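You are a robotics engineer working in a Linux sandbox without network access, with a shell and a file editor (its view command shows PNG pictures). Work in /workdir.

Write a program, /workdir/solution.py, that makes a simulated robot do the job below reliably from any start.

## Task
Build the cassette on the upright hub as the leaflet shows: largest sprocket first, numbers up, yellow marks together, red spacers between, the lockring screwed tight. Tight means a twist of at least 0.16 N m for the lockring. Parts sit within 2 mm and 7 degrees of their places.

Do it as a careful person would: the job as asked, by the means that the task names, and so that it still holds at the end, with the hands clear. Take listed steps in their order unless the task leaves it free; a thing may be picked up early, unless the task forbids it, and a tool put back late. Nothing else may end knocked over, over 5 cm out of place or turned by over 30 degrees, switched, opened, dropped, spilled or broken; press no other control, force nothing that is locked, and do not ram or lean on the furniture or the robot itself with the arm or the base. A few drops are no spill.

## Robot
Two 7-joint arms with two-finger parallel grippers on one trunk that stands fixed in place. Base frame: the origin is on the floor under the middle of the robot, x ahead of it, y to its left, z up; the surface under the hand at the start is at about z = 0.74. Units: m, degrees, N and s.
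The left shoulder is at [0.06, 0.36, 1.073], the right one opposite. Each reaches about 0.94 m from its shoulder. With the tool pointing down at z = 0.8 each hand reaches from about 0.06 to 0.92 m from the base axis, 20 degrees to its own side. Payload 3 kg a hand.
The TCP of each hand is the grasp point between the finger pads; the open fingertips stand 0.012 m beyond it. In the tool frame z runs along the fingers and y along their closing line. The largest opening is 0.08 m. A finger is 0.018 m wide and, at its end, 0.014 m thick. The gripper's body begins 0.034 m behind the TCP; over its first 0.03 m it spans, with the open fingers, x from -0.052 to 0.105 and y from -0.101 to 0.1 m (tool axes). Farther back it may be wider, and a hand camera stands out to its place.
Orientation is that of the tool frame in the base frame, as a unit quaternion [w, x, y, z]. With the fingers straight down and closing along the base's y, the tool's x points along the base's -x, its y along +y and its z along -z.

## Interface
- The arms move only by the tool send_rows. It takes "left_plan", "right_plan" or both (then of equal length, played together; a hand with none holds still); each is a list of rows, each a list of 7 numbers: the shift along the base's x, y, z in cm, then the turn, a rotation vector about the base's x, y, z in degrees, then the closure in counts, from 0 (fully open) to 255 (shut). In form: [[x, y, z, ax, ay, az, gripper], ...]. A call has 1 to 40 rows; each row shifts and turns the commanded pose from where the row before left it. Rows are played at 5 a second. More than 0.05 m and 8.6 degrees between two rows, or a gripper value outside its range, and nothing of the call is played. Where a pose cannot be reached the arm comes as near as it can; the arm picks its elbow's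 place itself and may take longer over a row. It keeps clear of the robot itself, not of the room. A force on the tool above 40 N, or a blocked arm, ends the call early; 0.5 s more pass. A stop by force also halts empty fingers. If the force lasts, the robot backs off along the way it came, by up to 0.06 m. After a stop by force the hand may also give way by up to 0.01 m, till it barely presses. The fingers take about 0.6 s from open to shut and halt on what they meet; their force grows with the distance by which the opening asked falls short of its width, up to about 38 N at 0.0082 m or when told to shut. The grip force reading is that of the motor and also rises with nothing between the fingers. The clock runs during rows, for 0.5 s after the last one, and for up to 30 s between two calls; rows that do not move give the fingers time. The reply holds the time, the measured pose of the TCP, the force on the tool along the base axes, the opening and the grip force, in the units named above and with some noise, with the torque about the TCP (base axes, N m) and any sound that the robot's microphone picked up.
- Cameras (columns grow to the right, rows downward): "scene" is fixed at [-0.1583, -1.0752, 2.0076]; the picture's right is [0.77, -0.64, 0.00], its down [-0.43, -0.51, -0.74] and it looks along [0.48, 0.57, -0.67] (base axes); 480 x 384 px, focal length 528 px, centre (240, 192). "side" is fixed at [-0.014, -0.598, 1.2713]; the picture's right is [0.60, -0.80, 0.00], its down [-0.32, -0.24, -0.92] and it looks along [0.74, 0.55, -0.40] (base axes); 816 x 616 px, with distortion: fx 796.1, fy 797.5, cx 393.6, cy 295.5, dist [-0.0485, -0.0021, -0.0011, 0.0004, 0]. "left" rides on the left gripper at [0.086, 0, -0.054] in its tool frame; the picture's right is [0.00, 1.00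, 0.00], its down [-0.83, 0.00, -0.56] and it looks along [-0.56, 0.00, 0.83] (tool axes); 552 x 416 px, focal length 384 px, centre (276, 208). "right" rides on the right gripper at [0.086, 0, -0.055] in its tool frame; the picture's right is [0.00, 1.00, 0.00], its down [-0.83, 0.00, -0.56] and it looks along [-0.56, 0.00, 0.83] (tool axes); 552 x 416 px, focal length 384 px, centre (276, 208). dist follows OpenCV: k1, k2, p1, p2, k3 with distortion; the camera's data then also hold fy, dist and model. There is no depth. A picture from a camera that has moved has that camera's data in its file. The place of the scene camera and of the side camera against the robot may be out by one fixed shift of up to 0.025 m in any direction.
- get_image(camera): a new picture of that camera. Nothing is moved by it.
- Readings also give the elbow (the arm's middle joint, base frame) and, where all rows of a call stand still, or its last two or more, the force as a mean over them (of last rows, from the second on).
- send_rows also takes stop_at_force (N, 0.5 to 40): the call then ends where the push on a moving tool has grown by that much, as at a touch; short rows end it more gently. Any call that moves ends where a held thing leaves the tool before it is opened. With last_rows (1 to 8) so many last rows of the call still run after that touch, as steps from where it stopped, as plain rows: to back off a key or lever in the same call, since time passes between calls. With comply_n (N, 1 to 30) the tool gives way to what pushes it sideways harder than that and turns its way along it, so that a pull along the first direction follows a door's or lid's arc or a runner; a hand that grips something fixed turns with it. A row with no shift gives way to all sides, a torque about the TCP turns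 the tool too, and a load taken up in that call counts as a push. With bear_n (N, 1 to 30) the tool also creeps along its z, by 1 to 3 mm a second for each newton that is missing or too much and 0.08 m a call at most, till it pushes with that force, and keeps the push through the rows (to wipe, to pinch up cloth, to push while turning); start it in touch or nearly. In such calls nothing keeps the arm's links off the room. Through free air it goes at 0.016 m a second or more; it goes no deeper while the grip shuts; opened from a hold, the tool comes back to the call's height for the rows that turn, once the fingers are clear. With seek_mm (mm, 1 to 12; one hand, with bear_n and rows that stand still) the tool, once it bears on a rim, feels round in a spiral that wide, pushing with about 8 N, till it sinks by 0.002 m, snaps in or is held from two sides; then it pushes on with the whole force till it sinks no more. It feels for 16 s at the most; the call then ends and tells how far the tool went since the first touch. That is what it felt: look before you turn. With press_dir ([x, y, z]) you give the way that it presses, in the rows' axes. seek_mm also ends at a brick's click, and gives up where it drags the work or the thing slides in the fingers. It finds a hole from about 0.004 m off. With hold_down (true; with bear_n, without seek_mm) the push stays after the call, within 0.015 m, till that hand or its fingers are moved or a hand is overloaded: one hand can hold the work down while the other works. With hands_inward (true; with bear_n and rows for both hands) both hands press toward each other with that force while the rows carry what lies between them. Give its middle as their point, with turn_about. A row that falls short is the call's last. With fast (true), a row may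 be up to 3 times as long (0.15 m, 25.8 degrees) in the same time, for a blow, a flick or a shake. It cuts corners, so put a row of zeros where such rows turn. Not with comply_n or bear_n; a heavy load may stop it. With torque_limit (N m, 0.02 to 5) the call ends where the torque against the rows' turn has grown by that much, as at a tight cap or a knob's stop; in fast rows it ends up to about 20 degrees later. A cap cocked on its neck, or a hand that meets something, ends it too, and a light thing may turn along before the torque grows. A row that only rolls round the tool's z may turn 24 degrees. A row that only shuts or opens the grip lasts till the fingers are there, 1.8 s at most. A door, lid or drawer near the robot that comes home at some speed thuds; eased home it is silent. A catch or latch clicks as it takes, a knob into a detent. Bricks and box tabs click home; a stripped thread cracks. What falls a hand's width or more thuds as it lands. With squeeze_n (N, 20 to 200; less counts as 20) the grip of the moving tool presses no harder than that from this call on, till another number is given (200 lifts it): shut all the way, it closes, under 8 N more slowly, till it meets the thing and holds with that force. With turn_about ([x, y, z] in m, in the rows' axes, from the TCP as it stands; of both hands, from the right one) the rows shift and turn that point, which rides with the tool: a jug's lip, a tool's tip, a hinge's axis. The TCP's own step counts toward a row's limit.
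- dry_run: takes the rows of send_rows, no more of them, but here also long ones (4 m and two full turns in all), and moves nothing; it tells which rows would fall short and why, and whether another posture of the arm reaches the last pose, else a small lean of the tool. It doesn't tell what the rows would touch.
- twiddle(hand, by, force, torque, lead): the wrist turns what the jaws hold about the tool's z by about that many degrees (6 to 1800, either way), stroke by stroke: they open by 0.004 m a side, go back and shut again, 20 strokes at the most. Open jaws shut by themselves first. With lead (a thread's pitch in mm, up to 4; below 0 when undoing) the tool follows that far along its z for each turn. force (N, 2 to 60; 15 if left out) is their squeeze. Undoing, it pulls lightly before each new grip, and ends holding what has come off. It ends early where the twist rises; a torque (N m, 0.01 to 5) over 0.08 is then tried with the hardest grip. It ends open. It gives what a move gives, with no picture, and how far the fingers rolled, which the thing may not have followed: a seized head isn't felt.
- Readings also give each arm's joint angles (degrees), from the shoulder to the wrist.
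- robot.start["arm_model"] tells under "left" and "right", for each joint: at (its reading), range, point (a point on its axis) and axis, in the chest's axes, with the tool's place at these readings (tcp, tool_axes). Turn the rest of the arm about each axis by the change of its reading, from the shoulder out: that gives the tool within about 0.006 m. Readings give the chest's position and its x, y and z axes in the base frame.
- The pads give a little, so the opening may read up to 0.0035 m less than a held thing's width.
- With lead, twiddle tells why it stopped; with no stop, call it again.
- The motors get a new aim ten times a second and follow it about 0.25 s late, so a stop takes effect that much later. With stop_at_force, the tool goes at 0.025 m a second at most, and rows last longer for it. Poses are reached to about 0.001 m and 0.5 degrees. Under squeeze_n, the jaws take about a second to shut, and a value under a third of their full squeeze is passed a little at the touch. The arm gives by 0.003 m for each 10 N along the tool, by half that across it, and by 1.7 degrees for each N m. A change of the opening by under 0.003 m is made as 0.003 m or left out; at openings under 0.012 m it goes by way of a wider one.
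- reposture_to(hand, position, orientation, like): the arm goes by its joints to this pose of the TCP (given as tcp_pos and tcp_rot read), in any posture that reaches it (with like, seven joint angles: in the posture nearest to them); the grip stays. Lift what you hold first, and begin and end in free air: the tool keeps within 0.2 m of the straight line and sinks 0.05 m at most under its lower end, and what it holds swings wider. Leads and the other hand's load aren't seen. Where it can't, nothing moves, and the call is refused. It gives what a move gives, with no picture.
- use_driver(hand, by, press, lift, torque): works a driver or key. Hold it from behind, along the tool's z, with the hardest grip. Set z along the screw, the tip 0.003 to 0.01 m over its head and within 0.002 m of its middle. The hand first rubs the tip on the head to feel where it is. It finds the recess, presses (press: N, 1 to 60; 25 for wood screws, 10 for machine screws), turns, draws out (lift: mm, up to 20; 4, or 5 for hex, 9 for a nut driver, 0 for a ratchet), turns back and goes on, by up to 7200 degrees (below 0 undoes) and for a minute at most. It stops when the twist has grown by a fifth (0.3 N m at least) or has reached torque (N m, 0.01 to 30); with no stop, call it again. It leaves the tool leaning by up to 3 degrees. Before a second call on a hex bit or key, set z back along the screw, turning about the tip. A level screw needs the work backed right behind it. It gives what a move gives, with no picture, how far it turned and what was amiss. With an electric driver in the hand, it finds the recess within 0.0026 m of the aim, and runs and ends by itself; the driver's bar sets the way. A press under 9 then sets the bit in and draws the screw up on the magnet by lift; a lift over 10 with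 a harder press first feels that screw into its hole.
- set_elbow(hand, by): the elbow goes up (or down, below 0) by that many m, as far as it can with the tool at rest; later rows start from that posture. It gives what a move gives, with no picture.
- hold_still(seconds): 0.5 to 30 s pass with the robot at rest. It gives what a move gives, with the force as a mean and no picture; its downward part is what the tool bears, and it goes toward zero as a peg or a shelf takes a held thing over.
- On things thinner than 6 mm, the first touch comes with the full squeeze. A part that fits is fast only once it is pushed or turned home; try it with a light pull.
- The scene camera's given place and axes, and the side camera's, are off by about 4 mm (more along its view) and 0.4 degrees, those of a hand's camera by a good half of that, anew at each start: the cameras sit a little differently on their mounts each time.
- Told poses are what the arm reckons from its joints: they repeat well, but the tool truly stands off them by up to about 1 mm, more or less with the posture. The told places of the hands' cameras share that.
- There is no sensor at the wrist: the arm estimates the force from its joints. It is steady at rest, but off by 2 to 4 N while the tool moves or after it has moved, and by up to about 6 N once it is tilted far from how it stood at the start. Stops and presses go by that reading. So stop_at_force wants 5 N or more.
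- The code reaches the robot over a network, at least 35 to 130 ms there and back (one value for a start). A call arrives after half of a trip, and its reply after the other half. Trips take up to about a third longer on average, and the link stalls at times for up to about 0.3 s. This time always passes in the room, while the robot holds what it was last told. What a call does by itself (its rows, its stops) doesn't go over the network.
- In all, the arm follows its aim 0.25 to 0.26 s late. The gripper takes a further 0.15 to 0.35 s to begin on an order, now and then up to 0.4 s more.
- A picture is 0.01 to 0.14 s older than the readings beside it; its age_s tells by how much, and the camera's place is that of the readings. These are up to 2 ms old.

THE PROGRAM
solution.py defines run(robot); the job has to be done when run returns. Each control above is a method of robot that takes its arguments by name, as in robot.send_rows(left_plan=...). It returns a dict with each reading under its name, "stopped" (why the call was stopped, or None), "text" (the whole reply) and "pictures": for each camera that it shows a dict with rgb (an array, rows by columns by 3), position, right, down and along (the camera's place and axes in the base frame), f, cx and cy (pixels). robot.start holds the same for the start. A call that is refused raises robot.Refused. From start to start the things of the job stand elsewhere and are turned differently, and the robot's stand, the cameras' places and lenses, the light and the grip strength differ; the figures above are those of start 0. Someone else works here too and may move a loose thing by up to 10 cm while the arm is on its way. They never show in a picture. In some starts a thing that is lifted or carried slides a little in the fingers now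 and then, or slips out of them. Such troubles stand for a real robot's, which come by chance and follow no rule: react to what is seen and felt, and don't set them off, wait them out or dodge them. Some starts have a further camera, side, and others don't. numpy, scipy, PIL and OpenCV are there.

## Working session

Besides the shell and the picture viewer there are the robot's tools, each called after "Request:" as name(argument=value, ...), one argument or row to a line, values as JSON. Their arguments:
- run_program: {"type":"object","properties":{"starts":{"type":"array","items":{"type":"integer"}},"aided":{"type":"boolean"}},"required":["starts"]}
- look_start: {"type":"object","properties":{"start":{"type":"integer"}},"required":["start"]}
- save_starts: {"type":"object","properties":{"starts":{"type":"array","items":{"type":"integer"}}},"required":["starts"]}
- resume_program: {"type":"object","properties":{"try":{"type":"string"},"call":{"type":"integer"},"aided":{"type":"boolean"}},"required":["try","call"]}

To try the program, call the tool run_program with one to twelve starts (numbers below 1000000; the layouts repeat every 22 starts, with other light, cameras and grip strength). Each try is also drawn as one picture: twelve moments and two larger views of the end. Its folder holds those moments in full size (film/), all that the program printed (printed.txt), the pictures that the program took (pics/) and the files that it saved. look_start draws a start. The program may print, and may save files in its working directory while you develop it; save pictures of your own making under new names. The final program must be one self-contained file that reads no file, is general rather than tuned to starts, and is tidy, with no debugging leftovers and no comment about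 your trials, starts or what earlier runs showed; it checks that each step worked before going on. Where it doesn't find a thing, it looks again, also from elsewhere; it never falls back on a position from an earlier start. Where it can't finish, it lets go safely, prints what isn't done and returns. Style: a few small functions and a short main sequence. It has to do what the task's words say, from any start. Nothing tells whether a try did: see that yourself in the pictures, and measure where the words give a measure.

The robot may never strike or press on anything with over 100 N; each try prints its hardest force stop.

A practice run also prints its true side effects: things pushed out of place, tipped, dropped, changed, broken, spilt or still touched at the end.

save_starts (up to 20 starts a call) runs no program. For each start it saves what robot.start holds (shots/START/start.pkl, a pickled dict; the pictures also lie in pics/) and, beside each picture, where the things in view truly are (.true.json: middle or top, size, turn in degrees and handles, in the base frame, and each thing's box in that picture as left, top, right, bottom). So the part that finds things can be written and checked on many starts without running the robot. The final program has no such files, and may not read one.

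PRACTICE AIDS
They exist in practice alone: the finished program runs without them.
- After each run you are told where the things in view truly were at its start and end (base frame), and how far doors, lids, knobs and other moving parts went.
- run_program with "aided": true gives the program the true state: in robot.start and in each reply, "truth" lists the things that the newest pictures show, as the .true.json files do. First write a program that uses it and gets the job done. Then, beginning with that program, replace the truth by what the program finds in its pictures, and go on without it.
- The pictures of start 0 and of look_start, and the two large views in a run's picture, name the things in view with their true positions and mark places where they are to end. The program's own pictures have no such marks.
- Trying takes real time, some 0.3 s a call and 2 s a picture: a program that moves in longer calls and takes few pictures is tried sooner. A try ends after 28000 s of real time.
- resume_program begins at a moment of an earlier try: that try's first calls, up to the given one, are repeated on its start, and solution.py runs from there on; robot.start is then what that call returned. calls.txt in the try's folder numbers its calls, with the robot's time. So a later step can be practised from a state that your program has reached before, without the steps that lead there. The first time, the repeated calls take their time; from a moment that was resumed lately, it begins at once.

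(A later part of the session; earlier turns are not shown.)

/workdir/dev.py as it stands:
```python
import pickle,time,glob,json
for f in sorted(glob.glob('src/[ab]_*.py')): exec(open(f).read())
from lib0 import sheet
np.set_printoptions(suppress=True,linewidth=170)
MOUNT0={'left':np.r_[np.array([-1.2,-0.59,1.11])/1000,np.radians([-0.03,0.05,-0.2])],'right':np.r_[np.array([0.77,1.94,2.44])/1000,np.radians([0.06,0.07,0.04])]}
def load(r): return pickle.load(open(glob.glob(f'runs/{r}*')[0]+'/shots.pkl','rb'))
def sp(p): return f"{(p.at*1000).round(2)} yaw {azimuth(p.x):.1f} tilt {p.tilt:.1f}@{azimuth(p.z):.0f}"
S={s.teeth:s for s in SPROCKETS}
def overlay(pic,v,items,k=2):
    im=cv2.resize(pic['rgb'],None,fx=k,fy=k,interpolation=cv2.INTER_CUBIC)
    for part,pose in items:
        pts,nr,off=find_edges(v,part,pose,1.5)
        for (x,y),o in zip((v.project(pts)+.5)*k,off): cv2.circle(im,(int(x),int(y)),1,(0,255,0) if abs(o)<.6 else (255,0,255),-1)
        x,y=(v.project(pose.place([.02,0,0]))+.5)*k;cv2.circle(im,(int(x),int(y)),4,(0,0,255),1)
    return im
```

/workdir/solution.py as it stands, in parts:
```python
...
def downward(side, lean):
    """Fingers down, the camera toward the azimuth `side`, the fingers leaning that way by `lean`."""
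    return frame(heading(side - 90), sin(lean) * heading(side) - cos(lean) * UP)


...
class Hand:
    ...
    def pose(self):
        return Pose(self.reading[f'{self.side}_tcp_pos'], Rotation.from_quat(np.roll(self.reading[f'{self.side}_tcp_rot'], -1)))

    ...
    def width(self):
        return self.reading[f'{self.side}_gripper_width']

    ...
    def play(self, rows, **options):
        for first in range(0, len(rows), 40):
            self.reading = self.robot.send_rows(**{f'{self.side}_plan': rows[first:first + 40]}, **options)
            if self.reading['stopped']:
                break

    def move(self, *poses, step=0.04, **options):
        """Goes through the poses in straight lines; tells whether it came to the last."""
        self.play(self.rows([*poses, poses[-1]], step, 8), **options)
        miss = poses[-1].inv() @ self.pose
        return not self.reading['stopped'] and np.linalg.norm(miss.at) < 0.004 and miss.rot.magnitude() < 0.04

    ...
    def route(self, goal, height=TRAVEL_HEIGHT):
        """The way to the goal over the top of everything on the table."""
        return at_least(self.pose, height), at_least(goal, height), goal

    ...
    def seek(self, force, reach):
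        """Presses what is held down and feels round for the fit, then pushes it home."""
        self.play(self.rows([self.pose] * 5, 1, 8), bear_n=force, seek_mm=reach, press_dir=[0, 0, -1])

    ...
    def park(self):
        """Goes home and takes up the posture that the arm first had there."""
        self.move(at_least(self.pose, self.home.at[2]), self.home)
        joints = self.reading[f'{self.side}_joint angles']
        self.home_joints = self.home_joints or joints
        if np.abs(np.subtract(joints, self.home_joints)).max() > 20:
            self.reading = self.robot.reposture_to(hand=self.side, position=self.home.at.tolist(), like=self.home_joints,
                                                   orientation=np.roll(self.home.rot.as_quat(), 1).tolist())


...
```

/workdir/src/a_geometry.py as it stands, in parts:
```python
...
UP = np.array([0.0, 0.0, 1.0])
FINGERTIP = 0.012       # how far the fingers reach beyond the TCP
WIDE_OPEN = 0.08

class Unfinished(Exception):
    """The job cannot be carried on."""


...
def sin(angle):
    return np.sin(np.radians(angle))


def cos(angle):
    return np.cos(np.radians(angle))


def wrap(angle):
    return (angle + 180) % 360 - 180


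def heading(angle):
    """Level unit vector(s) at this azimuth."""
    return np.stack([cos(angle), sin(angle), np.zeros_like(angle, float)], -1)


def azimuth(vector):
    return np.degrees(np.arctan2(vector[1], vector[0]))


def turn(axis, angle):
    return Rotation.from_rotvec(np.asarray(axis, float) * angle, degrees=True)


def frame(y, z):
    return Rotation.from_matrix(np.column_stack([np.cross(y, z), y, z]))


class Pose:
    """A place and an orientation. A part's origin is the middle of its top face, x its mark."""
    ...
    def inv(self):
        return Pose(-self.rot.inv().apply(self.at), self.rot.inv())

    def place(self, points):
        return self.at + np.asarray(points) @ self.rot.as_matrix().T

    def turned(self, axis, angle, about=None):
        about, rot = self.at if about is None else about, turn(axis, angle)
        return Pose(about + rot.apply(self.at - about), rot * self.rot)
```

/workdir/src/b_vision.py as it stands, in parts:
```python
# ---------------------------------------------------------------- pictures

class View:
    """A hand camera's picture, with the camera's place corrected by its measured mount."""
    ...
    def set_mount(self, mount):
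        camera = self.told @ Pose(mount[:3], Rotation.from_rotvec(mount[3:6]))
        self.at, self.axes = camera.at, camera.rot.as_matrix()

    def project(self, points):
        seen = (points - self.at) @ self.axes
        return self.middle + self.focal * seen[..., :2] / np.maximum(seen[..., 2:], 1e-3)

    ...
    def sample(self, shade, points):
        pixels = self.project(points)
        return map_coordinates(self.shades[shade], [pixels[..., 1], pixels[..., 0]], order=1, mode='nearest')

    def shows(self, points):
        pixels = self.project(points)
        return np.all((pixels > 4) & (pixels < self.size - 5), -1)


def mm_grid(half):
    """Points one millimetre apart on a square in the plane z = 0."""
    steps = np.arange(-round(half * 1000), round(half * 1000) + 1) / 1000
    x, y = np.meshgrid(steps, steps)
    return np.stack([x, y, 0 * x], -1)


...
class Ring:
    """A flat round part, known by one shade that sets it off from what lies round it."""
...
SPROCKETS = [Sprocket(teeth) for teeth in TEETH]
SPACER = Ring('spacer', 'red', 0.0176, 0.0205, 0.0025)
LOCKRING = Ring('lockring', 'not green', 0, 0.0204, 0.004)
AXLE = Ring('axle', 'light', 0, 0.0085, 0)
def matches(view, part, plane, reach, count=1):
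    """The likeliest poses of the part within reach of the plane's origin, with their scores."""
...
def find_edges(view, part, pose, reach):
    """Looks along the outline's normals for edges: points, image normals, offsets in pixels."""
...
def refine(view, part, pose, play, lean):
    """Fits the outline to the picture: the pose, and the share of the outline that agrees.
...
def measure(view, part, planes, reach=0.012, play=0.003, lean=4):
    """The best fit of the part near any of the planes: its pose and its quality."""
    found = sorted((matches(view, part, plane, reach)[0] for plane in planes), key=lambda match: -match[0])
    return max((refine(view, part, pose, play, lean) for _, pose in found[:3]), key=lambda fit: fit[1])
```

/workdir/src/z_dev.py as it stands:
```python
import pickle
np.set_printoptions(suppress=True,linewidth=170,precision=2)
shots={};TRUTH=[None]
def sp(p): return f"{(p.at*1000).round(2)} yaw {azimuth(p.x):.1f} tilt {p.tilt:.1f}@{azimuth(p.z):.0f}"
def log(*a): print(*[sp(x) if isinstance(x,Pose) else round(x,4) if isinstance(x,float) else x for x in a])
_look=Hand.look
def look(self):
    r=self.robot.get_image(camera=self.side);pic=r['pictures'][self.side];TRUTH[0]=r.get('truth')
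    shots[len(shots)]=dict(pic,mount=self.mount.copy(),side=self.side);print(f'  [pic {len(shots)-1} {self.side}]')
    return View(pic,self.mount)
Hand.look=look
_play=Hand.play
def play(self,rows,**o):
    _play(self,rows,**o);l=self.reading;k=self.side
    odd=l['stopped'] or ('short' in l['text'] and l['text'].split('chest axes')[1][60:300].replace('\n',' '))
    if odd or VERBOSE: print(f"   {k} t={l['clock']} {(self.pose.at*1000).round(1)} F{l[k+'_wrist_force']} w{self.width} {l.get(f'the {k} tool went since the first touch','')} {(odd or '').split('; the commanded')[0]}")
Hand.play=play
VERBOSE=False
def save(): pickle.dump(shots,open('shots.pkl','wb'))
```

```bash
cd /workdir && python - <<'E'
p='src/b_vision.py';s=open(p).read()
s=s.replace("Ring('lockring', 'not green', 0, 0.0204, 0.004)","Ring('lockring', 'not green', 0, 0.0202, 0.004)")
open(p,'w').write(s)
p='src/a_geometry.py';s=open(p).read()
s=s.replace('''class Unfinished(Exception):
    """The job cannot be carried on."""
''','''class Setback(Exception):
    """A step did not work out."""
''')
open(p,'w').write(s)
E
cat > src/c_hand.py <<'E'
# ---------------------------------------------------------------- hands

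CAMERA_AT, CAMERA_LOOKS = np.array([0.086, 0, -0.054]), np.array([-0.5614, 0, 0.8275])
TRAVEL_HEIGHT = 0.97
CASSETTE_HULL = np.vstack([radius * heading(np.arange(0, 360, 10)) - UP * depth for radius, depth in ((0.059, 0.037), (0.027, 0))])


def downward(side, lean):
    """Fingers down, the camera toward the azimuth `side`, the fingers leaning that way by `lean`."""
    return frame(heading(side - 90), sin(lean) * heading(side) - cos(lean) * UP)


def at_least(pose, height):
    return pose + UP * max(0, height - pose.at[2])


class Hand:
    """One arm with its gripper and camera. `hub` is the axle's end as this arm has measured it."""

    def __init__(self, robot, side):
        self.robot, self.side, self.outward = robot, side, 1 if side == 'left' else -1
        self.reading, self.opening, self.mount, self.hub = robot.start, WIDE_OPEN, np.zeros(6), None
        self.shoulder = np.array([0.06, 0.36 * self.outward, 1.073])
        self.home, self.home_joints = Pose([0.58, 0.36 * self.outward, 1.05], downward(45 * self.outward, 0)), None

    @property
    def pose(self):
        return Pose(self.reading[f'{self.side}_tcp_pos'], Rotation.from_quat(np.roll(self.reading[f'{self.side}_tcp_rot'], -1)))

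    @property
    def width(self):
        return self.reading[f'{self.side}_gripper_width']

    def stances(self, *sides_and_leans):
        """Downward orientations, the camera's side counted outward from straight ahead."""
        return [downward(side * self.outward, lean) for side, lean in sides_and_leans]

    def edgewise(self, direction, pitch):
        """Fingers toward the azimuth `direction` and down by `pitch`, one over the other, camera outward."""
        ahead = heading(direction)
        return frame(self.outward * (sin(pitch) * ahead + cos(pitch) * UP), cos(pitch) * ahead - sin(pitch) * UP)

    def rows(self, poses, step, swing):
        closure, rows, last = 255 * (1 - self.opening / WIDE_OPEN), [], self.pose
        for pose in poses:
            shift, twist = pose.at - last.at, (pose.rot * last.rot.inv()).as_rotvec(degrees=True)
            count = int(max(np.linalg.norm(shift) / step, np.linalg.norm(twist) / swing)) + 1
            rows += [np.r_[shift * 100 / count, twist / count, closure].tolist()] * count
            last = pose
        return rows

    def play(self, rows, **options):
        for first in range(0, len(rows), 40):
            self.reading = self.robot.send_rows(**{f'{self.side}_plan': rows[first:first + 40]}, **options)
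            if self.reading['stopped']:
                break

    def move(self, *poses, step=0.04, **options):
        """Goes through the poses in straight lines; tells whether it came to the last."""
        self.play(self.rows([*poses, poses[-1]], step, 8), **options)
        miss = poses[-1].inv() @ self.pose
        return not self.reading['stopped'] and np.linalg.norm(miss.at) < 0.004 and miss.rot.magnitude() < 0.04

    def go(self, *poses, **options):
        if not self.move(*poses, **options):
            raise Setback(f'the {self.side} hand was held up')

    def reaches(self, *poses):
        return 'short' not in self.robot.dry_run(**{f'{self.side}_plan': self.rows(poses, 4, 360)})['text']

    def clears_hub(self, tool):
        """Whether the gripper's body, at this pose, is clear of the hub with a whole cassette on it."""
        if self.hub is None:
            return True
        x, y, z = tool.inv().place(self.hub.at + CASSETTE_HULL).T
        return not np.any((z < -0.024) & (x > -0.06) & (x < 0.115) & (np.abs(y) < 0.11))

    def route(self, goal):
        """The way to the goal over the top of everything on the table."""
        return at_least(self.pose, TRAVEL_HEIGHT), at_least(goal, TRAVEL_HEIGHT), goal

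    def grip(self, opening, **options):
        self.opening = float(np.clip(opening, 0, WIDE_OPEN))
        self.play(self.rows([self.pose] * 7, 1, 8), **options)

    def seek(self, force, reach):
        """Presses what is held down and feels round for the fit, then pushes it home."""
        self.play(self.rows([self.pose] * 5, 1, 8), bear_n=force, seek_mm=reach, press_dir=[0, 0, -1])

    def look(self):
        return View(self.robot.get_image(camera=self.side)['pictures'][self.side], self.mount)

    def look_at(self, target, distance, orientations):
        """A picture with the target in its middle, from the first orientation that is free and in reach."""
        for rot in orientations:
            goal = Pose(target - rot.apply(distance * CAMERA_LOOKS + CAMERA_AT), rot)
            if self.clears_hub(goal) and self.reaches(*self.route(goal)) and self.move(*self.route(goal)):
                return self.look()
        return None

    def park(self):
        """Goes home and takes up the posture that the arm first had there."""
        self.move(at_least(self.pose, self.home.at[2]), self.home)
        joints = self.reading[f'{self.side}_joint angles']
        self.home_joints = self.home_joints or joints
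        if np.abs(np.subtract(joints, self.home_joints)).max() > 20:
            self.reading = self.robot.reposture_to(hand=self.side, position=self.home.at.tolist(), like=self.home_joints,
                                                   orientation=np.roll(self.home.rot.as_quat(), 1).tolist())


E
cat > src/d_find.py <<'E'
# ---------------------------------------------------------------- finding things

TABLE, MAT, POST = 0.74, 0.75, 0.774        # heights that the searches begin from
HUB_HEIGHT = 0.162
AXLE_RISE = 0.003                           # the axle's end stands this far over the splines
COLLAR = 0.005                              # length of the lockring's thread


def spot(view, part, at, reach):
    """All the places near `at` where the picture shows such a part lying level, with their quality."""
    for floor in (TABLE + COLLAR,) if part is LOCKRING else (POST, MAT):
        plane = Pose([at[0], at[1], floor + part.thickness])
        for _, guess in matches(view, part, plane, reach, 6 if part is SPACER else 2):
            pose, quality = refine(view, part, guess, 0.001 if part is LOCKRING else 0.005, 4)
            if quality > 0.65 and pose.tilt < 8:
                yield quality, part, pose


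def calibrate(hand, sprocket, pose):
    """Finds how the camera sits on the hand from pictures of one sprocket taken all round."""
    sightings = []
    for side, lean, distance in ((0, -10, 0.16), (0, 28, 0.14), (45, 10, 0.13), (90, -10, 0.14), (90, 25, 0.16),
                                 (135, 10, 0.2), (175, 25, 0.14), (175, -10, 0.16), (90, 8, 0.22)):
        view = hand.look_at(pose.at, distance, hand.stances((side, lean)))
        seen, quality = measure(view, sprocket, [pose]) if view else (None, 0)
        if quality > 0.7:
            points, normals, offsets = find_edges(view, sprocket, seen, 1.5)
            good = np.abs(offsets) < 1
            sightings.append((view, seen.inv().place(points[good]), normals[good],
                              np.sum(view.project(points[good]) * normals[good], 1) + offsets[good]))

    def misfit(unknowns):
        plate = Pose(pose.at + unknowns[6:9], turn(UP, azimuth(pose.x) + np.degrees(unknowns[9])))
        for view, *_ in sightings:
            view.set_mount(unknowns[:6])
        return np.concatenate([np.sum(view.project(plate.place(points)) * normals, 1) + unknowns[10] - edges
                               for view, points, normals, edges in sightings])

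    if len(sightings) < 7:
        return False
    fit = least_squares(misfit, np.zeros(11), loss='soft_l1', f_scale=0.3, x_scale=[1e-3] * 3 + [1e-2] * 3 + [1e-3] * 3 + [1e-2, 1])
    log('calibrate', hand.side, len(sightings), fit.x[:3] * 1000, np.degrees(fit.x[3:6]), np.percentile(np.abs(fit.fun), [50, 95]), (pose.at + fit.x[6:9]) * 1000)
    if np.percentile(np.abs(fit.fun), 95) > 2:
        return False
    hand.mount = fit.x[:6]
    return True


def blue_plate(view, at):
    """The middle of the hub's blue stand, if the picture shows all of it."""
    points = Pose([at[0], at[1], TABLE + 0.006]).place(mm_grid(0.25))
    blue = view.sample('blue', points) * view.shows(points)
    mask = cv2.morphologyEx(np.uint8(blue > 0.65 * np.percentile(blue, 99.7)), cv2.MORPH_OPEN, np.ones((5, 5)))
    if not mask.any():
        return None
    (column, row), sides, _ = cv2.minAreaRect(cv2.findNonZero(mask))
    return points[round(row), round(column)] if np.allclose(sorted(sides), (80, 110), atol=15) else None


def crossing(views, points):
    """Where the lines of sight from the cameras to the points meet."""
    rays = [(point - view.at) / np.linalg.norm(point - view.at) for view, point in zip(views, points)]
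    across = [np.eye(3) - np.outer(ray, ray) for ray in rays]
    return np.linalg.solve(sum(across), sum(matrix @ view.at for matrix, view in zip(across, views)))


def groove_azimuth(view, top):
    """The direction of the hub's yellow groove, from the yellow on its rim."""
    angles = np.arange(0, 360, 0.25)
    rim = top - UP * AXLE_RISE + heading(angles)[:, None] * np.linspace(0.015, 0.0158, 3)[:, None]
    yellow = view.sample('yellow', rim).mean(1)
    log('groove', azimuth(heading(angles[yellow > yellow.max() / 2]).mean(0)), (yellow > yellow.max() / 2).sum() / 4, yellow.max())
    return azimuth(heading(angles[yellow > yellow.max() / 2]).mean(0))


def locate_hub(hand):
    """Measures the axle's end, with x toward the yellow groove, from several sides."""
    views, ends, guess = [], [], hand.hub.at
    for distance, stances in ((0.2, [(0, 28)]), (0.13, [(0, 32)]), (0.14, [(0, 0), (0, 8), (0, 15)]), (0.14, [(60, 12), (50, 20), (40, 28)])):
        view = hand.look_at(guess, distance, hand.stances(*stances))
        end, quality = measure(view, AXLE, [Pose(guess)], reach=0.02 if views else 0.03, play=0.003, lean=0.01) if view else (None, 0)
        log('axle', end and end.at * 1000, quality)
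        if quality > 0.7:
            views.append(view)
            ends.append(end.at)
            guess = end.at
    if len(views) < 3:
        raise Setback('the end of the hub was not made out')
    top = crossing(views, ends)
    hand.hub = Pose(top, turn(UP, azimuth(sum(heading(groove_azimuth(view, top)) for view in views[1:]))))
    log('hub', hand.hub)


class Bench:
    """The two hands, where the loose parts were last seen, and what is on the hub."""

    def __init__(self, robot):
        self.hands = [Hand(robot, 'left'), Hand(robot, 'right')]
        self.loose, self.stack = [], []

    def other(self, hand):
        return self.hands[hand is self.hands[0]]

    def survey(self):
        """Looks over the whole table, each hand over its own half."""
        sightings = []
        for hand in self.hands:
            for x, y in (0.8, 0.3), (0.66, 0.36), (0.66, 0.18), (0.72, 0.0):
                at = np.array([x, y * hand.outward, POST])
                view = hand.look_at(at, 0.34, hand.stances((0, 12), (0, 22), (0, 32)))
                if not view:
                    continue
                for part in SPROCKETS + [SPACER, LOCKRING]:
                    sightings += spot(view, part, at, 0.27)
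                stand = blue_plate(view, at)
                for each in self.hands:
                    if stand is not None and not each.hub:
                        each.hub = Pose([stand[0], stand[1], TABLE + HUB_HEIGHT])
            hand.park()
        self.loose = []
        for quality, part, pose in sorted(sightings, key=lambda sighting: -sighting[0]):
            if all(np.linalg.norm((pose.at - other.at)[:2]) > 0.025 for _, other in self.loose):
                self.loose.append((part, pose))
                log(part.name, pose, quality)

    def prepare(self):
        """Finds the parts, the cameras' mounts and the hub."""
        for hand in self.hands:
            hand.park()
        self.survey()
        if not self.hands[0].hub:
            raise Setback('the hub was not found')
        for hand in self.hands:
            handy = hand.hub.at + [-0.08, 0.28 * hand.outward, 0]
            targets = sorted((item for item in self.loose if item[0] in SPROCKETS[:7]), key=lambda item: np.linalg.norm(item[1].at - handy))
            if not any(calibrate(hand, *target) for target in targets[:3]):
                raise Setback(f'the {hand.side} camera could not be measured')
            locate_hub(hand)
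            hand.park()


E
cat > src/e_pick.py <<'E'
# ---------------------------------------------------------------- taking parts

PINCH_PITCH, PINCH_DEPTH = 62, 0.014


def leaning_planes(sprocket, at):
    """The planes in which a sprocket near `at` may lie: level, or with one side up on its post."""
    tilt = np.degrees(np.arcsin((POST - MAT) / sprocket.radius))
    level = Pose([at[0], at[1], POST + sprocket.thickness])
    return [level] + [level.turned(heading(side + 90), tilt) for side in range(0, 360, 20)]


def inspect(hand, sprocket, pose):
    """Measures a big sprocket from close by."""
    view = hand.look_at(pose.at, 0.17, [hand.edgewise(azimuth(-pose.x), pitch) for pitch in (75, 65)])
    pose, quality = measure(view, sprocket, leaning_planes(sprocket, pose.at), reach=0.035) if view else (None, 0)
    log('inspect', sprocket.name, pose, quality)
    if quality < 0.6:
        raise Setback(f'{sprocket.name} is not where it was')
    return pose


def tip_over(hand, sprocket, pose):
    """Pushes the marked side up and over with one finger, till the far side rests on the mat."""
    ahead, opening = heading(azimuth(-pose.x)), 0.055
    rim = Pose(pose.at - UP * sprocket.thickness - ahead * sprocket.radius, hand.edgewise(azimuth(ahead), 72))
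    touch = rim @ Pose([0, hand.outward * opening / 2, -0.001])
    hand.opening = opening
    hand.go(touch - ahead * 0.004 + UP * 0.04)
    hand.go(touch - ahead * 0.004, step=0.01)
    push = ((0.001, 0), (0.003, 0.006), (0.008, 0.01), (0.012, 0.012), (0.004, 0.02))
    for forward, up in push:
        hand.move(touch + ahead * forward + UP * up, step=0.002)
    hand.go(touch + ahead * 0.004 + UP * 0.06)


def pinch(hand, sprocket, pose):
    """Takes a leaning sprocket by its high rim and swings it up on its foot into line with the fingers."""
    ahead = heading(azimuth(pose.z))
    uphill = sin(pose.tilt) * UP - cos(pose.tilt) * ahead
    foot, hinge = pose.at - pose.z * sprocket.thickness - uphill * sprocket.radius, np.cross(UP, ahead)

    def gap(tilt):
        return (PINCH_DEPTH * sin(PINCH_PITCH - tilt) + sprocket.thickness) / cos(PINCH_PITCH - tilt)

    def station(tilt):
        rim = foot + turn(hinge, tilt - pose.tilt).apply(2 * sprocket.radius * uphill)
        return Pose(rim, hand.edgewise(azimuth(ahead), PINCH_PITCH)) @ Pose([0, hand.outward * gap(tilt) / 2, PINCH_DEPTH - FINGERTIP])

    start = station(pose.tilt)
    hand.opening = gap(pose.tilt) + 0.008
    hand.go(start - start.z * 0.05, start - start.z * 0.02)
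    hand.go(start, step=0.004)
    hand.grip(0, squeeze_n=20)
    hand.move(*(station(tilt) for tilt in np.linspace(pose.tilt, PINCH_PITCH, 5)[1:]), step=0.003)
    hand.move(station(PINCH_PITCH) + UP * 0.03, step=0.01, squeeze_n=200)
    return station(PINCH_PITCH).inv() @ pose.turned(hinge, PINCH_PITCH - pose.tilt, foot)


def take_by_faces(hand, sprocket, pose):
    """Picks up a sprocket that is too wide for the jaws; gives its pose in the hand."""
    pose = inspect(hand, sprocket, pose)
    if pose.tilt < 10:
        tip_over(hand, sprocket, pose)
        pose = inspect(hand, sprocket, pose)
    if pose.tilt < 10:
        raise Setback(f'{sprocket.name} did not tip')
    return pinch(hand, sprocket, pose)


E
cat > x1.py <<'E'
def sight(eyes,part,expected,tag=''):
    v=eyes.look()
    p,q=measure(v,part,[expected],reach=.015)
    a,qa=measure(v,AXLE,[eyes.hub],reach=.004,play=.0003,lean=.01)
    log('  sight',tag,'rel',(p.at-a.at)*1000,'yaw',round(wrap(azimuth(p.x)-azimuth(eyes.hub.x)),1),'tilt',round(p.tilt,1),round(azimuth(p.z)),round(q,2),'axle',(a.at-eyes.hub.at)*1000,round(qa,2))
    return p,a
def run(robot):
  global VERBOSE
  try:
    b=Bench(robot);b.prepare()
    for part in SPROCKETS[:2]:
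        pose=[p for k,p in b.loose if k is part][0]
        hand=b.hands[int(pose.at[1]<b.hands[0].hub.at[1])];eyes=b.other(hand)
        hold=take_by_faces(hand,part,pose);log('hold',hold)
        hub=eyes.hub
        hand.go(*hand.route((hub+UP*.012)@hold.inv()));log(hand.reading[hand.side+'_joint angles'],hand.reading[hand.side+'_elbow'])
        print(eyes.look_at(hub.at,.22,eyes.stances((0,25),(0,15),(30,10),(60,-5))) is not None,sp(eyes.pose))
        VERBOSE=True
        for rise in(.004,0,0):
            p,a=sight(eyes,part,hand.pose@hold,rise);hold=hand.pose.inv()@p
            hand.move(Pose(a.at+UP*rise,hub.rot)@hold.inv(),step=.004)
        p,a=sight(eyes,part,hand.pose@hold)
        hand.move(hand.pose-UP*.008,step=.002,stop_at_force=5)
        p,a=sight(eyes,part,hand.pose@hold,'down')
        if p.at[2]-a.at[2]>-.005:
            hand.seek(4,3);p,a=sight(eyes,part,hand.pose@hold,'seek')
        hand.grip(.008);sight(eyes,part,p,'open')
        hand.move(hand.pose-hand.pose.z*.03,step=.004)
        v=eyes.look()
        p,q=measure(v,part,[hub-UP*d for d in(0,.01,.02,.03,.036)]);log('seated',(p.at-hub.at)*1000,p,q)
        VERBOSE=False
        eyes.park();hand.park()
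  finally: save()
E
cat src/[a-e]_*.py src/z_dev.py x1.py > solution.py; python -c "import solution"
```

```text
(no output)
```

Request:
run_program(
  starts=[0],
)

```text
start 0: the program ran to its end; ended at 283 s after 189 calls; force stops 0; side effects: none; picture: runs/016_start0/film.png
truly, at the start (base frame, m): cassette sprocket middle [0.845, 0.318, 0.775], turned -73.0 degrees; cassette sprocket middle [0.832, 0.158, 0.775], turned -73.0 degrees; cassette sprocket middle [0.722, 0.355, 0.775], turned -93.0 degrees; cassette sprocket middle [0.714, 0.25, 0.775], turned -109.0 degrees; cassette sprocket middle [0.706, 0.138, 0.775], turned -126.0 degrees; spacer ring middle [0.624, 0.357, 0.775], turned -94.0 degrees; spacer ring middle [0.618, 0.282, 0.775], turned -94.0 degrees; spacer ring middle [0.613, 0.208, 0.775], turned -94.0 degrees; spacer ring middle [0.607, 0.133, 0.775], turned -94.0 degrees; cassette sprocket middle [0.817, -0.209, 0.775], turned -99.0 degrees; cassette sprocket middle [0.816, -0.369, 0.775], turned -97.0 degrees; cassette sprocket middle [0.686, -0.218, 0.775], turned -122.0 degrees; cassette sprocket middle [0.691, -0.358, 0.775], turned -122.0 degrees; spacer ring middle [0.595, -0.175, 0.775], turned -90.0 degrees; spacer ring middle [0.594, -0.25, 0.775], turned -90.0 degrees; spacer ring middle [0.593, -0.325, 0.775], turned -90.0 degrees
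truly, at the end (base frame, m): cassette sprocket middle [0.768, -0.015, 0.865], turned -90.0 degrees; cassette sprocket middle [0.832, 0.158, 0.775], turned -73.0 degrees; cassette sprocket middle [0.722, 0.355, 0.775], turned -93.0 degrees; cassette sprocket middle [0.714, 0.25, 0.775], turned -109.0 degrees; cassette sprocket middle [0.706, 0.138, 0.775], turned -126.0 degrees; spacer ring middle [0.624, 0.357, 0.775], turned -94.0 degrees; spacer ring middle [0.618, 0.282, 0.775], turned -94.0 degrees; spacer ring middle [0.613, 0.208, 0.775], turned -94.0 degrees; spacer ring middle [0.607, 0.133, 0.775], turned -94.0 degrees; cassette sprocket middle [0.817, -0.209, 0.775], turned -99.0 degrees; cassette sprocket middle [0.768, -0.015, 0.897], turned -91.0 degrees; cassette sprocket middle [0.686, -0.218, 0.775], turned -122.0 degrees; cassette sprocket middle [0.691, -0.358, 0.775], turned -122.0 degrees; spacer ring middle [0.595, -0.175, 0.775], turned -90.0 degrees; spacer ring middle [0.594, -0.25, 0.775], turned -90.0 degrees; spacer ring middle [0.593, -0.325, 0.775], turned -90.0 degrees
c 41 right]
  sight down rel [-0.22 -0.29 -8.54] yaw 0.0 tilt 0.2 27 0.94 axle [ 0.18 -0.15  0.  ] 0.95
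   left t=211.2 [710.4 -13.5 891.9] F[-0.1, 1.2, 0.0] w0.0091  
  [pic 42 right]
  sight open rel [  0.36  -0.07 -23.73] yaw 0.4 tilt 13.5 -2 0.95 axle [ 0.14 -0.14  0.  ] 0.97
   left t=213.6 [680.6 -12.4 892.7] F[0.3, 1.7, 2.1] w0.0087  
  [pic 43 right]
seated [  0.57  -0.18 -23.62] [768.47 -14.43 878.16] yaw -179.6 tilt 12.8@-1 0.998
  [pic 44 right]
inspect sprocket 26 [ 815.56 -368.38  775.41] yaw 173.5 tilt 0.2@97 1.0
  [pic 45 right]
inspect sprocket 26 [ 822.92 -369.31  773.95] yaw 174.0 tilt 24.6@-5 1.0
hold [-0.   -0.9  53.08] yaw -180.0 tilt 90.0@-90
[88.1, 99.0, -67.7, 99.0, 64.3, -25.6, -53.8] [0.146, -0.056, 0.993]
  [pic 46 left]
True [ 748.3  -14.9 1034.8] yaw 0.1 tilt 155.2@-1
  [pic 47 left]
  sight 0.004 rel [-0.06 -0.43 13.23] yaw -1.0 tilt 0.2 66 0.92 axle [ 0.09 -0.25 -0.01] 0.85
   right t=263.7 [715.6 -16.2 904.1] F[0.9, -6.5, -0.2] w0.0011  
  [pic 48 left]
  sight 0 rel [ 0.19 -0.39  3.5 ] yaw -0.2 tilt 0.2 48 0.86 axle [ 0.   -0.14  0.01] 0.93
   right t=264.8 [714.5 -15.8 904.4] F[1.0, -6.6, -0.6] w0.0011  
  [pic 49 left]
  sight 0 rel [-0.7   0.59  4.06] yaw 0.3 tilt 0.4 -118 0.81 axle [ 0.02 -0.22  0.01] 0.93
   right t=265.8 [715.3 -16.3 904.2] F[1.4, -6.7, -1.2] w0.0011  stopped in row 2 (right hand): the arm was blocked (forearm on something outside)
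  [pic 50 left]
  sight  rel [-0.02 -0.14  4.12] yaw 0.3 tilt 0.2 175 0.82 axle [ 0.05 -0.18  0.01] 0.92
   right t=267.0 [715.5 -15.9 904.4] F[1.3, -6.9, -0.7] w0.0011  stopped in row 3 (right hand): the arm was blocked (forearm on something outside)
  [pic 51 left]
  sight down rel [0.21 0.2  4.42] yaw 0.2 tilt 0.3 -175 0.85 axle [ 0.11 -0.53  0.01] 0.95
   right t=268.3 [715.6 -15.8 904.7] F[1.3, -7.0, -0.5] w0.0011  stopped in row 3 (right hand): the arm was blocked (forearm on something outside)
  [pic 52 left]
  sight seek rel [0.33 0.42 4.5 ] yaw 0.2 tilt 0.2 -175 0.83 axle [ 0.18 -0.5   0.01] 0.93
   right t=270.6 [715.6 -15.5 904.9] F[0.9, -6.7, 0.0] w0.0087  
  [pic 53 left]
  sight open rel [ 0.35  0.01 -3.1 ] yaw -1.9 tilt 11.2 13 0.84 axle [ 0.19 -0.32  0.01] 0.93
   right t=273.1 [686.4 -17.2 904.2] F[1.3, -5.0, -0.4] w0.0087  
  [pic 54 left]
seated [ 0.49 -0.34 -3.18] [769.21 -15.4  899.47] yaw 177.8 tilt 10.0@8 0.8831
   right t=278.4 [ 676.   -48.8 1050.2] F[0.9, -6.0, -1.0] w0.0087  , 1.0]] hardest press of base, trunk or arm so far: 44 N stops so far: 3
```

```bash
cd /workdir && grep -v '\[pic' runs/016_start0/printed.txt | head -70
```

```text
sprocket 28 [845.67 316.32 777.77] yaw -163.2 tilt 0.4@122 1.0
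sprocket 22 [833.07 157.21 778.27] yaw -163.0 tilt 0.2@-124 1.0
sprocket 18 [714.47 248.46 776.78] yaw 160.5 tilt 0.5@91 1.0
sprocket 12 [724.8  353.66 779.48] yaw 176.5 tilt 0.5@159 1.0
sprocket 14 [705.97 136.24 778.36] yaw 144.2 tilt 0.0@12 1.0
lockring [631.75 -37.23 748.4 ] yaw -0.0 tilt 1.7@-105 1.0
sprocket 20 [ 686.57 -218.54  778.69] yaw 147.4 tilt 0.0@-160 1.0
sprocket 26 [ 817.87 -367.22  777.53] yaw 173.1 tilt 0.3@-5 1.0
sprocket 24 [ 819.46 -207.58  777.8 ] yaw 171.3 tilt 0.1@1 1.0
sprocket 16 [ 692.65 -356.22  777.23] yaw 147.9 tilt 0.4@43 1.0
spacer [625.2  356.1  780.16] yaw -0.0 tilt 0.9@-140 0.9917
spacer [ 595.82 -248.43  778.42] yaw 0.0 tilt 0.5@-37 0.9917
spacer [619.31 281.03 778.34] yaw 0.0 tilt 0.8@-32 0.9833
spacer [ 596.32 -173.3   778.24] yaw 0.0 tilt 0.6@-55 0.9833
spacer [607.29 136.35 777.13] yaw 0.0 tilt 0.9@-42 0.975
spacer [612.94 207.06 780.16] yaw 0.0 tilt 1.1@99 0.9583
spacer [ 595.55 -323.5   779.39] yaw -0.0 tilt 0.4@-139 0.95
spacer [ 595.69 -398.18  780.94] yaw -0.0 tilt 0.9@175 0.925
lockring [588.57 109.94 749.76] yaw -0.1 tilt 3.1@70 0.7167
lockring [594.07 226.37 749.62] yaw -0.1 tilt 2.9@-154 0.7
calibrate left 9 [-1.62 -0.7   0.48] [-0.08  0.13  0.07] [0.33 0.94] [714.57 249.58 776.85]
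axle [768.81 -15.19 902.75] 0.95
axle [768.8  -14.81 903.14] 0.9667
axle [770.19 -15.08 904.71] 1.0
axle [768.71 -14.93 903.63] 1.0
groove 178.5 25.25 91.57706
groove 180.0 24.25 45.397945
groove -179.25 25.25 70.9353
hub [768.72 -15.06 902.65] yaw 179.8 tilt 0.0@0
calibrate right 9 [0.72 2.17 2.97] [ 0.26  0.1  -0.44] [0.19 0.79] [ 690.78 -357.41  775.72]
axle [767.97 -14.24 902.25] 0.95
axle [767.96 -14.06 901.76] 0.9833
axle [768.11 -14.33 902.2 ] 0.9833
axle [767.9  -14.46 902.08] 1.0
groove 179.625 25.5 80.70406
groove -179.5 24.75 42.16421
groove 179.75 25.25 97.054016
hub [767.9  -14.25 901.78] yaw 180.0 tilt 0.0@0
inspect sprocket 28 [844.81 317.67 777.15] yaw -163.2 tilt 0.3@-148 1.0
inspect sprocket 28 [851.5  319.24 775.83] yaw -163.4 tilt 22.6@15 0.994
hold [ 0.    0.9  57.11] yaw 180.0 tilt 90.0@90
[86.1, 95.7, -63.9, 91.1, 76.3, -27.6, -71.4] [0.155, 0.0551, 1.0049]
True [ 747.4  -13.9 1033. ] yaw 0.1 tilt 154.8@-1
  sight 0.004 rel [-0.22  1.55 11.18] yaw 0.5 tilt 0.3 71 0.94 axle [ 0.31 -0.22 -0.01] 0.88
   left t=204.8 [710.8 -13.3 905.2] F[-1.9, 0.9, 0.7] w0.0011  
  sight 0 rel [ 0.2  -0.01  3.93] yaw 0.0 tilt 0.3 -118 0.94 axle [ 0.26 -0.1  -0.  ] 0.95
   left t=205.9 [710.7 -13.4 902. ] F[-1.8, 1.9, 3.2] w0.0011  
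  sight 0 rel [ 0.35 -0.12  0.84] yaw 0.0 tilt 0.2 -123 0.94 axle [ 0.2  -0.11  0.  ] 0.95
   left t=207.0 [709.9 -13.1 900.9] F[0.5, 1.7, 2.7] w0.0011  
  sight  rel [-0.37  0.32 -0.57] yaw 0.0 tilt 0.4 40 0.94 axle [ 0.19 -0.12  0.  ] 0.95
   left t=208.9 [710.4 -13.4 892.7] F[1.0, 2.4, 2.6] w0.0011  
  sight down rel [-0.22 -0.29 -8.54] yaw 0.0 tilt 0.2 27 0.94 axle [ 0.18 -0.15  0.  ] 0.95
   left t=211.2 [710.4 -13.5 891.9] F[-0.1, 1.2, 0.0] w0.0091  
  sight open rel [  0.36  -0.07 -23.73] yaw 0.4 tilt 13.5 -2 0.95 axle [ 0.14 -0.14  0.  ] 0.97
   left t=213.6 [680.6 -12.4 892.7] F[0.3, 1.7, 2.1] w0.0087  
seated [  0.57  -0.18 -23.62] [768.47 -14.43 878.16] yaw -179.6 tilt 12.8@-1 0.998
inspect sprocket 26 [ 815.56 -368.38  775.41] yaw 173.5 tilt 0.2@97 1.0
inspect sprocket 26 [ 822.92 -369.31  773.95] yaw 174.0 tilt 24.6@-5 1.0
hold [-0.   -0.9  53.08] yaw -180.0 tilt 90.0@-90
[88.1, 99.0, -67.7, 99.0, 64.3, -25.6, -53.8] [0.146, -0.056, 0.993]
True [ 748.3  -14.9 1034.8] yaw 0.1 tilt 155.2@-1
  sight 0.004 rel [-0.06 -0.43 13.23] yaw -1.0 tilt 0.2 66 0.92 axle [ 0.09 -0.25 -0.01] 0.85
   right t=263.7 [715.6 -16.2 904.1] F[0.9, -6.5, -0.2] w0.0011  
  sight 0 rel [ 0.19 -0.39  3.5 ] yaw -0.2 tilt 0.2 48 0.86 axle [ 0.   -0.14  0.01] 0.93
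   right t=264.8 [714.5 -15.8 904.4] F[1.0, -6.6, -0.6] w0.0011  
  sight 0 rel [-0.7   0.59  4.06] yaw 0.3 tilt 0.4 -118 0.81 axle [ 0.02 -0.22  0.01] 0.93
   right t=265.8 [715.3 -16.3 904.2] F[1.4, -6.7, -1.2] w0.0011  stopped in row 2 (right hand): the arm was blocked (forearm on something outside)
  sight  rel [-0.02 -0.14  4.12] yaw 0.3 tilt 0.2 175 0.82 axle [ 0.05 -0.18  0.01] 0.92
   right t=267.0 [715.5 -15.9 904.4] F[1.3, -6.9, -0.7] w0.0011  stopped in row 3 (right hand): the arm was blocked (forearm on something outside)
  sight down rel [0.21 0.2  4.42] yaw 0.2 tilt 0.3 -175 0.85 axle [ 0.11 -0.53  0.01] 0.95
```

View /workdir/runs/016_start0/film.png

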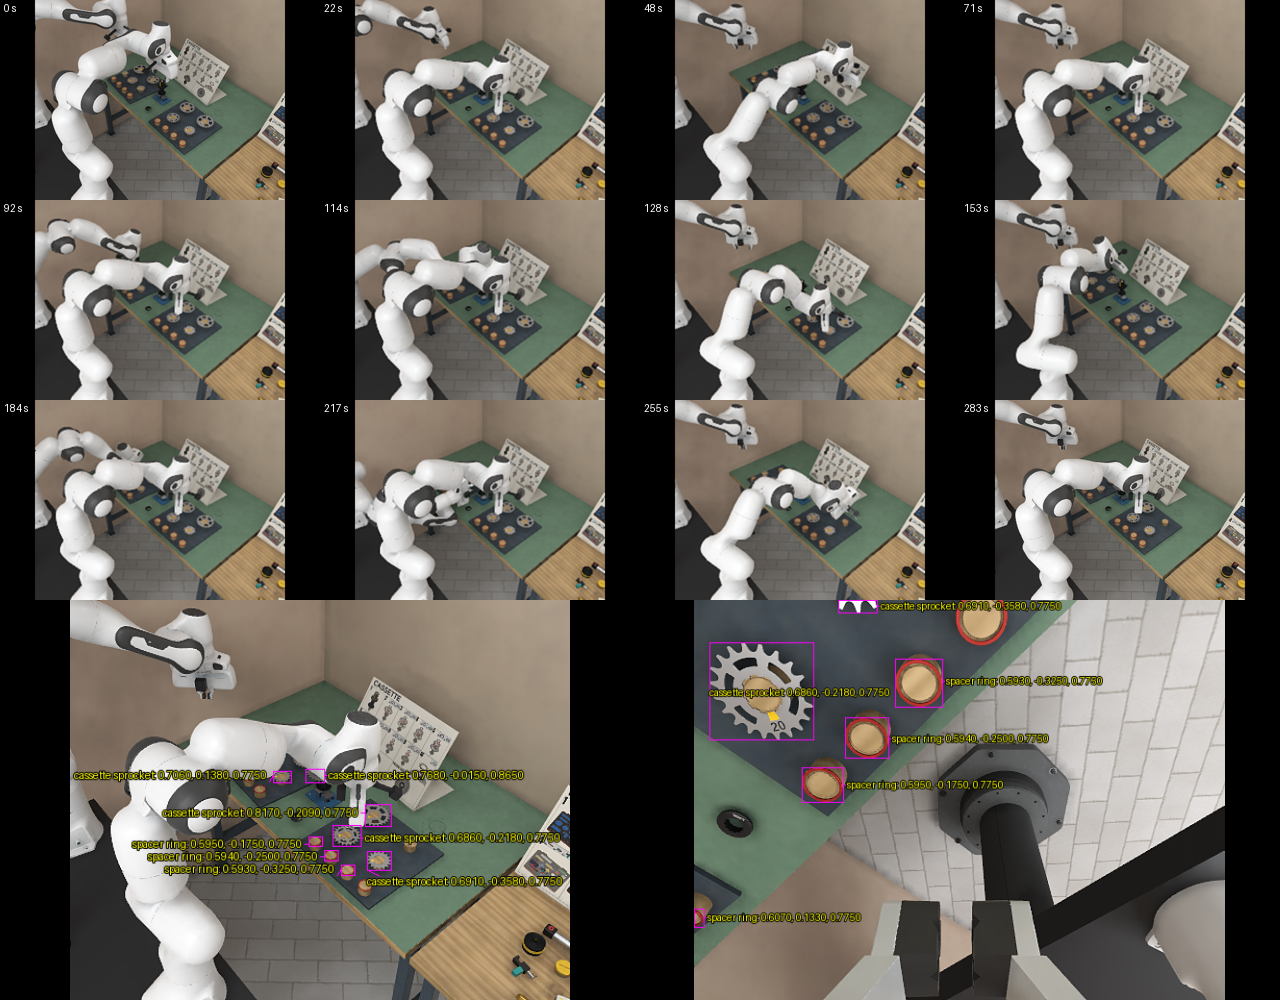

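```bash
cd /workdir && cat > kin.py <<'E'
from dev import *
exec(open('src/c_hand.py').read())
st=pickle.load(open('shots/0/start.pkl','rb'))
AM=st['arm_model']
def model(side):
    m=AM[side];J=m['joints'] if 'joints' in m else None
    return m,J
if __name__=='__main__': print(AM['left'])
E
python kin.py
```

```text
{'at': [13.41, 3.21, 5.66, 101.17, -0.33, 75.63, 19.17], 'range': [[-164.0, 164.0], [-99.0, 99.0], [-164.0, 164.0], [6.0, 174.0], [-164.0, 164.0], [-33.0, 179.0], [-209.0, 119.0]], 'point': [[0.06, 0.36, 0.0], [0.06, 0.36, 0.0], [0.0772, 0.3559, 0.3155], [0.1551, 0.329, 0.3109], [0.526, 0.2007, 0.2956], [0.526, 0.2007, 0.2956], [0.6091, 0.1718, 0.1886]], 'axis': [[0.0, 0.0, -1.0], [0.2319, 0.9727, 0.0], [-0.0545, 0.013, -0.9984], [0.3266, 0.9451, -0.0055], [-0.9152, 0.3177, 0.2481], [0.328, 0.9447, 0.0001], [-0.0001, -0.0001, 1.0]], 'slides': [False, False, False, False, False, False, False], 'tcp': [0.6091, 0.1718, 0.0886], 'tool_axes': [[-1.0, -0.0003, -0.0001], [-0.0003, 1.0, 0.0001], [0.0001, 0.0001, -1.0]]}
```

```bash
cd /workdir && cat > kin.py <<'E'
from dev import *
exec(open('src/c_hand.py').read())
st=pickle.load(open('shots/0/start.pkl','rb'))
AM=st['arm_model'];CH=np.array([0,0,1.073])
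def fk(side,q):
    m=AM[side];T=Pose(CH);pts=[]
    for a,p,ax,qq in zip(m['at'],m['point'],m['axis'],q):
        pts.append(T.place(p));T=T@Pose([0,0,0]).turned(np.array(ax)/np.linalg.norm(ax),qq-a,np.array(p))
    return T@Pose(m['tcp'],Rotation.from_matrix(np.array(m['tool_axes']).T)),np.array(pts)
def ik(side,goal,q0,fix=None):
    lo,hi=np.array(AM[side]['range']).T
    def f(q):
        T,_=fk(side,q);e=goal.inv()@T
        return np.r_[e.at*1000,e.rot.as_rotvec()*300,[] if fix is None else [(q[fix[0]]-fix[1])]]
    r=least_squares(f,np.clip(q0,lo+1,hi-1),bounds=(lo,hi));return r.x,np.abs(r.fun).max()
class R: start=st
L,Rt=Hand(R,'left'),Hand(R,'right')
if __name__=='__main__':
    for side,q in(('left',[86.1,95.7,-63.9,91.1,76.3,-27.6,-71.4]),('right',[88.1,99.0,-67.7,99.0,64.3,-25.6,-53.8])):
        T,p=fk(side,q);print(T.at.round(3),'elbow',p[3].round(3),'wrist',p[4].round(3))
    rng=np.random.default_rng(0)
    for h,y in((L,-.065),(L,.085),(Rt,-.085)):
      for A in(-20,-10,0,10,20):
        goal=Pose([.768,y,.89]-heading(A*h.outward)*.05,h.edgewise(A*h.outward,0));out=[]
        for k in range(25):
            lo,hi=np.array(AM[h.side]['range']).T
            q,e=ik(h.side,goal,rng.uniform(lo,hi))
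            if e<.05:
                T,p=fk(h.side,q);out.append((round(p[4][2],3),p[3].round(2).tolist(),q.round().tolist()))
        print(h.side,y,A,len(out))
        for o in sorted(out,reverse=True)[::4][:5]:print('   ',*o)
E
python kin.py
```

```text
[ 0.71  -0.013  0.914] elbow [0.155 0.055 1.006] wrist [0.504 0.021 0.829]
[ 0.715 -0.015  0.914] elbow [ 0.146 -0.055  0.993] wrist [ 0.509 -0.07   0.842]
left -0.065 -20 14
    0.978 [0.24, 0.14, 1.23] [-122.0, -49.0, 154.0, 98.0, -155.0, 50.0, 94.0]
    0.976 [0.3, 0.21, 1.24] [30.0, 45.0, 5.0, 100.0, -164.0, 56.0, 77.0]
    0.922 [0.38, 0.43, 1.04] [-26.0, 90.0, 72.0, 100.0, 164.0, 56.0, 21.0]
    0.912 [0.37, 0.44, 1.0] [-28.0, 99.0, 77.0, 99.0, 160.0, 54.0, 14.0]
left -0.065 -10 20
    0.977 [0.18, 0.07, 1.16] [79.0, 65.0, -52.0, 92.0, -128.0, 35.0, 97.0]
    0.975 [0.27, 0.16, 1.23] [47.0, 47.0, -11.0, 97.0, -143.0, 55.0, 76.0]
    0.968 [0.14, 0.04, 1.05] [-90.0, -91.0, 102.0, 87.0, -118.0, 14.0, 118.0]
    0.91 [0.38, 0.41, 1.01] [-24.0, 99.0, 76.0, 100.0, 164.0, 69.0, 13.0]
    0.909 [0.37, 0.41, 1.0] [-24.0, 99.0, 76.0, 100.0, 164.0, 69.0, 13.0]
left -0.065 0 12
    0.976 [0.19, 0.08, 1.17] [76.0, 63.0, -47.0, 90.0, -110.0, 38.0, 77.0]
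    0.974 [0.23, 0.11, 1.2] [63.0, 54.0, -29.0, 91.0, -120.0, 49.0, 72.0]
    0.964 [0.31, 0.21, 1.22] [27.0, 50.0, 17.0, 95.0, -140.0, 69.0, 57.0]
left -0.065 10 10
    0.966 [0.16, 0.05, 1.11] [-95.0, -76.0, 118.0, 86.0, -73.0, 30.0, 60.0]
    0.957 [0.32, 0.2, 1.19] [-154.0, -55.0, -158.0, 89.0, -132.0, 77.0, 50.0]
    0.944 [0.13, 0.05, 1.01] [-87.0, -99.0, 98.0, 91.0, -28.0, 14.0, 38.0]
left -0.065 20 11
    0.955 [0.2, 0.07, 1.13] [-104.0, -70.0, 134.0, 78.0, -71.0, 49.0, 48.0]
    0.95 [0.17, 0.05, 1.09] [-97.0, -79.0, 119.0, 79.0, -53.0, 39.0, 43.0]
    0.932 [0.37, 0.25, 1.09] [7.0, 79.0, 59.0, 82.0, -157.0, 100.0, 29.0]
left 0.085 -20 10
    0.955 [0.34, 0.48, 1.17] [-37.0, 64.0, 58.0, 115.0, 164.0, 57.0, 48.0]
    0.928 [0.13, 0.04, 1.05] [91.0, 89.0, -71.0, 112.0, -155.0, 44.0, -206.0]
    0.921 [0.12, 0.04, 1.03] [93.0, 94.0, -74.0, 111.0, -154.0, 42.0, -201.0]
left 0.085 -10 12
    0.978 [0.28, 0.24, 1.28] [30.0, 37.0, -4.0, 116.0, -162.0, 63.0, 84.0]
    0.932 [0.12, 0.04, 1.03] [93.0, 94.0, -75.0, 106.0, -145.0, 27.0, -209.0]
    0.923 [0.34, 0.53, 1.06] [-44.0, 87.0, 70.0, 116.0, 164.0, 64.0, 22.0]
left 0.085 0 5
    0.978 [0.25, 0.17, 1.26] [52.0, 41.0, -24.0, 112.0, -141.0, 57.0, 85.0]
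    0.968 [0.14, 0.05, 1.1] [-91.0, -79.0, 110.0, 105.0, -127.0, 25.0, 118.0]
left 0.085 10 9
    0.978 [0.15, 0.05, 1.12] [-92.0, -76.0, 112.0, 103.0, -102.0, 24.0, 92.0]
    0.802 [0.18, 0.06, 1.01] [-100.0, -93.0, 123.0, 89.0, 91.0, -33.0, -89.0]
    0.802 [0.17, 0.06, 0.99] [-97.0, -99.0, 117.0, 88.0, 101.0, -27.0, -92.0]
left 0.085 20 11
    0.971 [0.24, 0.13, 1.23] [60.0, 49.0, -29.0, 102.0, -107.0, 58.0, 67.0]
    0.962 [0.32, 0.26, 1.24] [14.0, 47.0, 24.0, 105.0, -131.0, 83.0, 55.0]
    0.951 [0.36, 0.33, 1.19] [-7.0, 59.0, 48.0, 107.0, -148.0, 95.0, 44.0]
right -0.085 -20 5
    0.929 [0.33, -0.54, 1.06] [-48.0, 87.0, 70.0, 113.0, 157.0, 49.0, 26.0]
    0.914 [0.12, -0.05, 1.0] [-86.0, -99.0, 105.0, 111.0, -154.0, 40.0, -196.0]
right -0.085 -10 9
    0.977 [0.29, -0.26, 1.28] [23.0, 36.0, 3.0, 116.0, -163.0, 64.0, 81.0]
    0.933 [0.12, -0.04, 1.03] [93.0, 94.0, -75.0, 106.0, -145.0, 27.0, -209.0]
    0.909 [0.33, -0.54, 1.0] [-48.0, 98.0, 74.0, 115.0, 159.0, 60.0, 13.0]
right -0.085 0 11
    0.978 [0.21, -0.12, 1.23] [-110.0, -50.0, 136.0, 110.0, -135.0, 48.0, 95.0]
    0.966 [0.33, -0.33, 1.25] [-3.0, 44.0, 33.0, 115.0, -159.0, 74.0, 60.0]
    0.911 [0.34, -0.51, 1.02] [-42.0, 96.0, 72.0, 116.0, 164.0, 76.0, 14.0]
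right -0.085 10 13
    0.978 [0.19, -0.08, 1.19] [-102.0, -59.0, 128.0, 105.0, -112.0, 40.0, 85.0]
    0.972 [0.28, -0.21, 1.26] [33.0, 40.0, -1.0, 109.0, -133.0, 68.0, 68.0]
    0.802 [0.18, -0.06, 1.01] [80.0, 93.0, -57.0, 89.0, 91.0, -33.0, -89.0]
    0.802 [0.17, -0.06, 0.99] [-97.0, -99.0, 117.0, 88.0, 101.0, -27.0, -92.0]
right -0.085 20 12
    0.972 [0.23, -0.12, 1.22] [64.0, 50.0, -33.0, 102.0, -105.0, 55.0, 68.0]
    0.963 [0.32, -0.25, 1.24] [-163.0, -46.0, -159.0, 105.0, -129.0, 81.0, 56.0]
    0.94 [0.38, -0.38, 1.14] [164.0, -70.0, -120.0, 108.0, -161.0, 100.0, 35.0]
```

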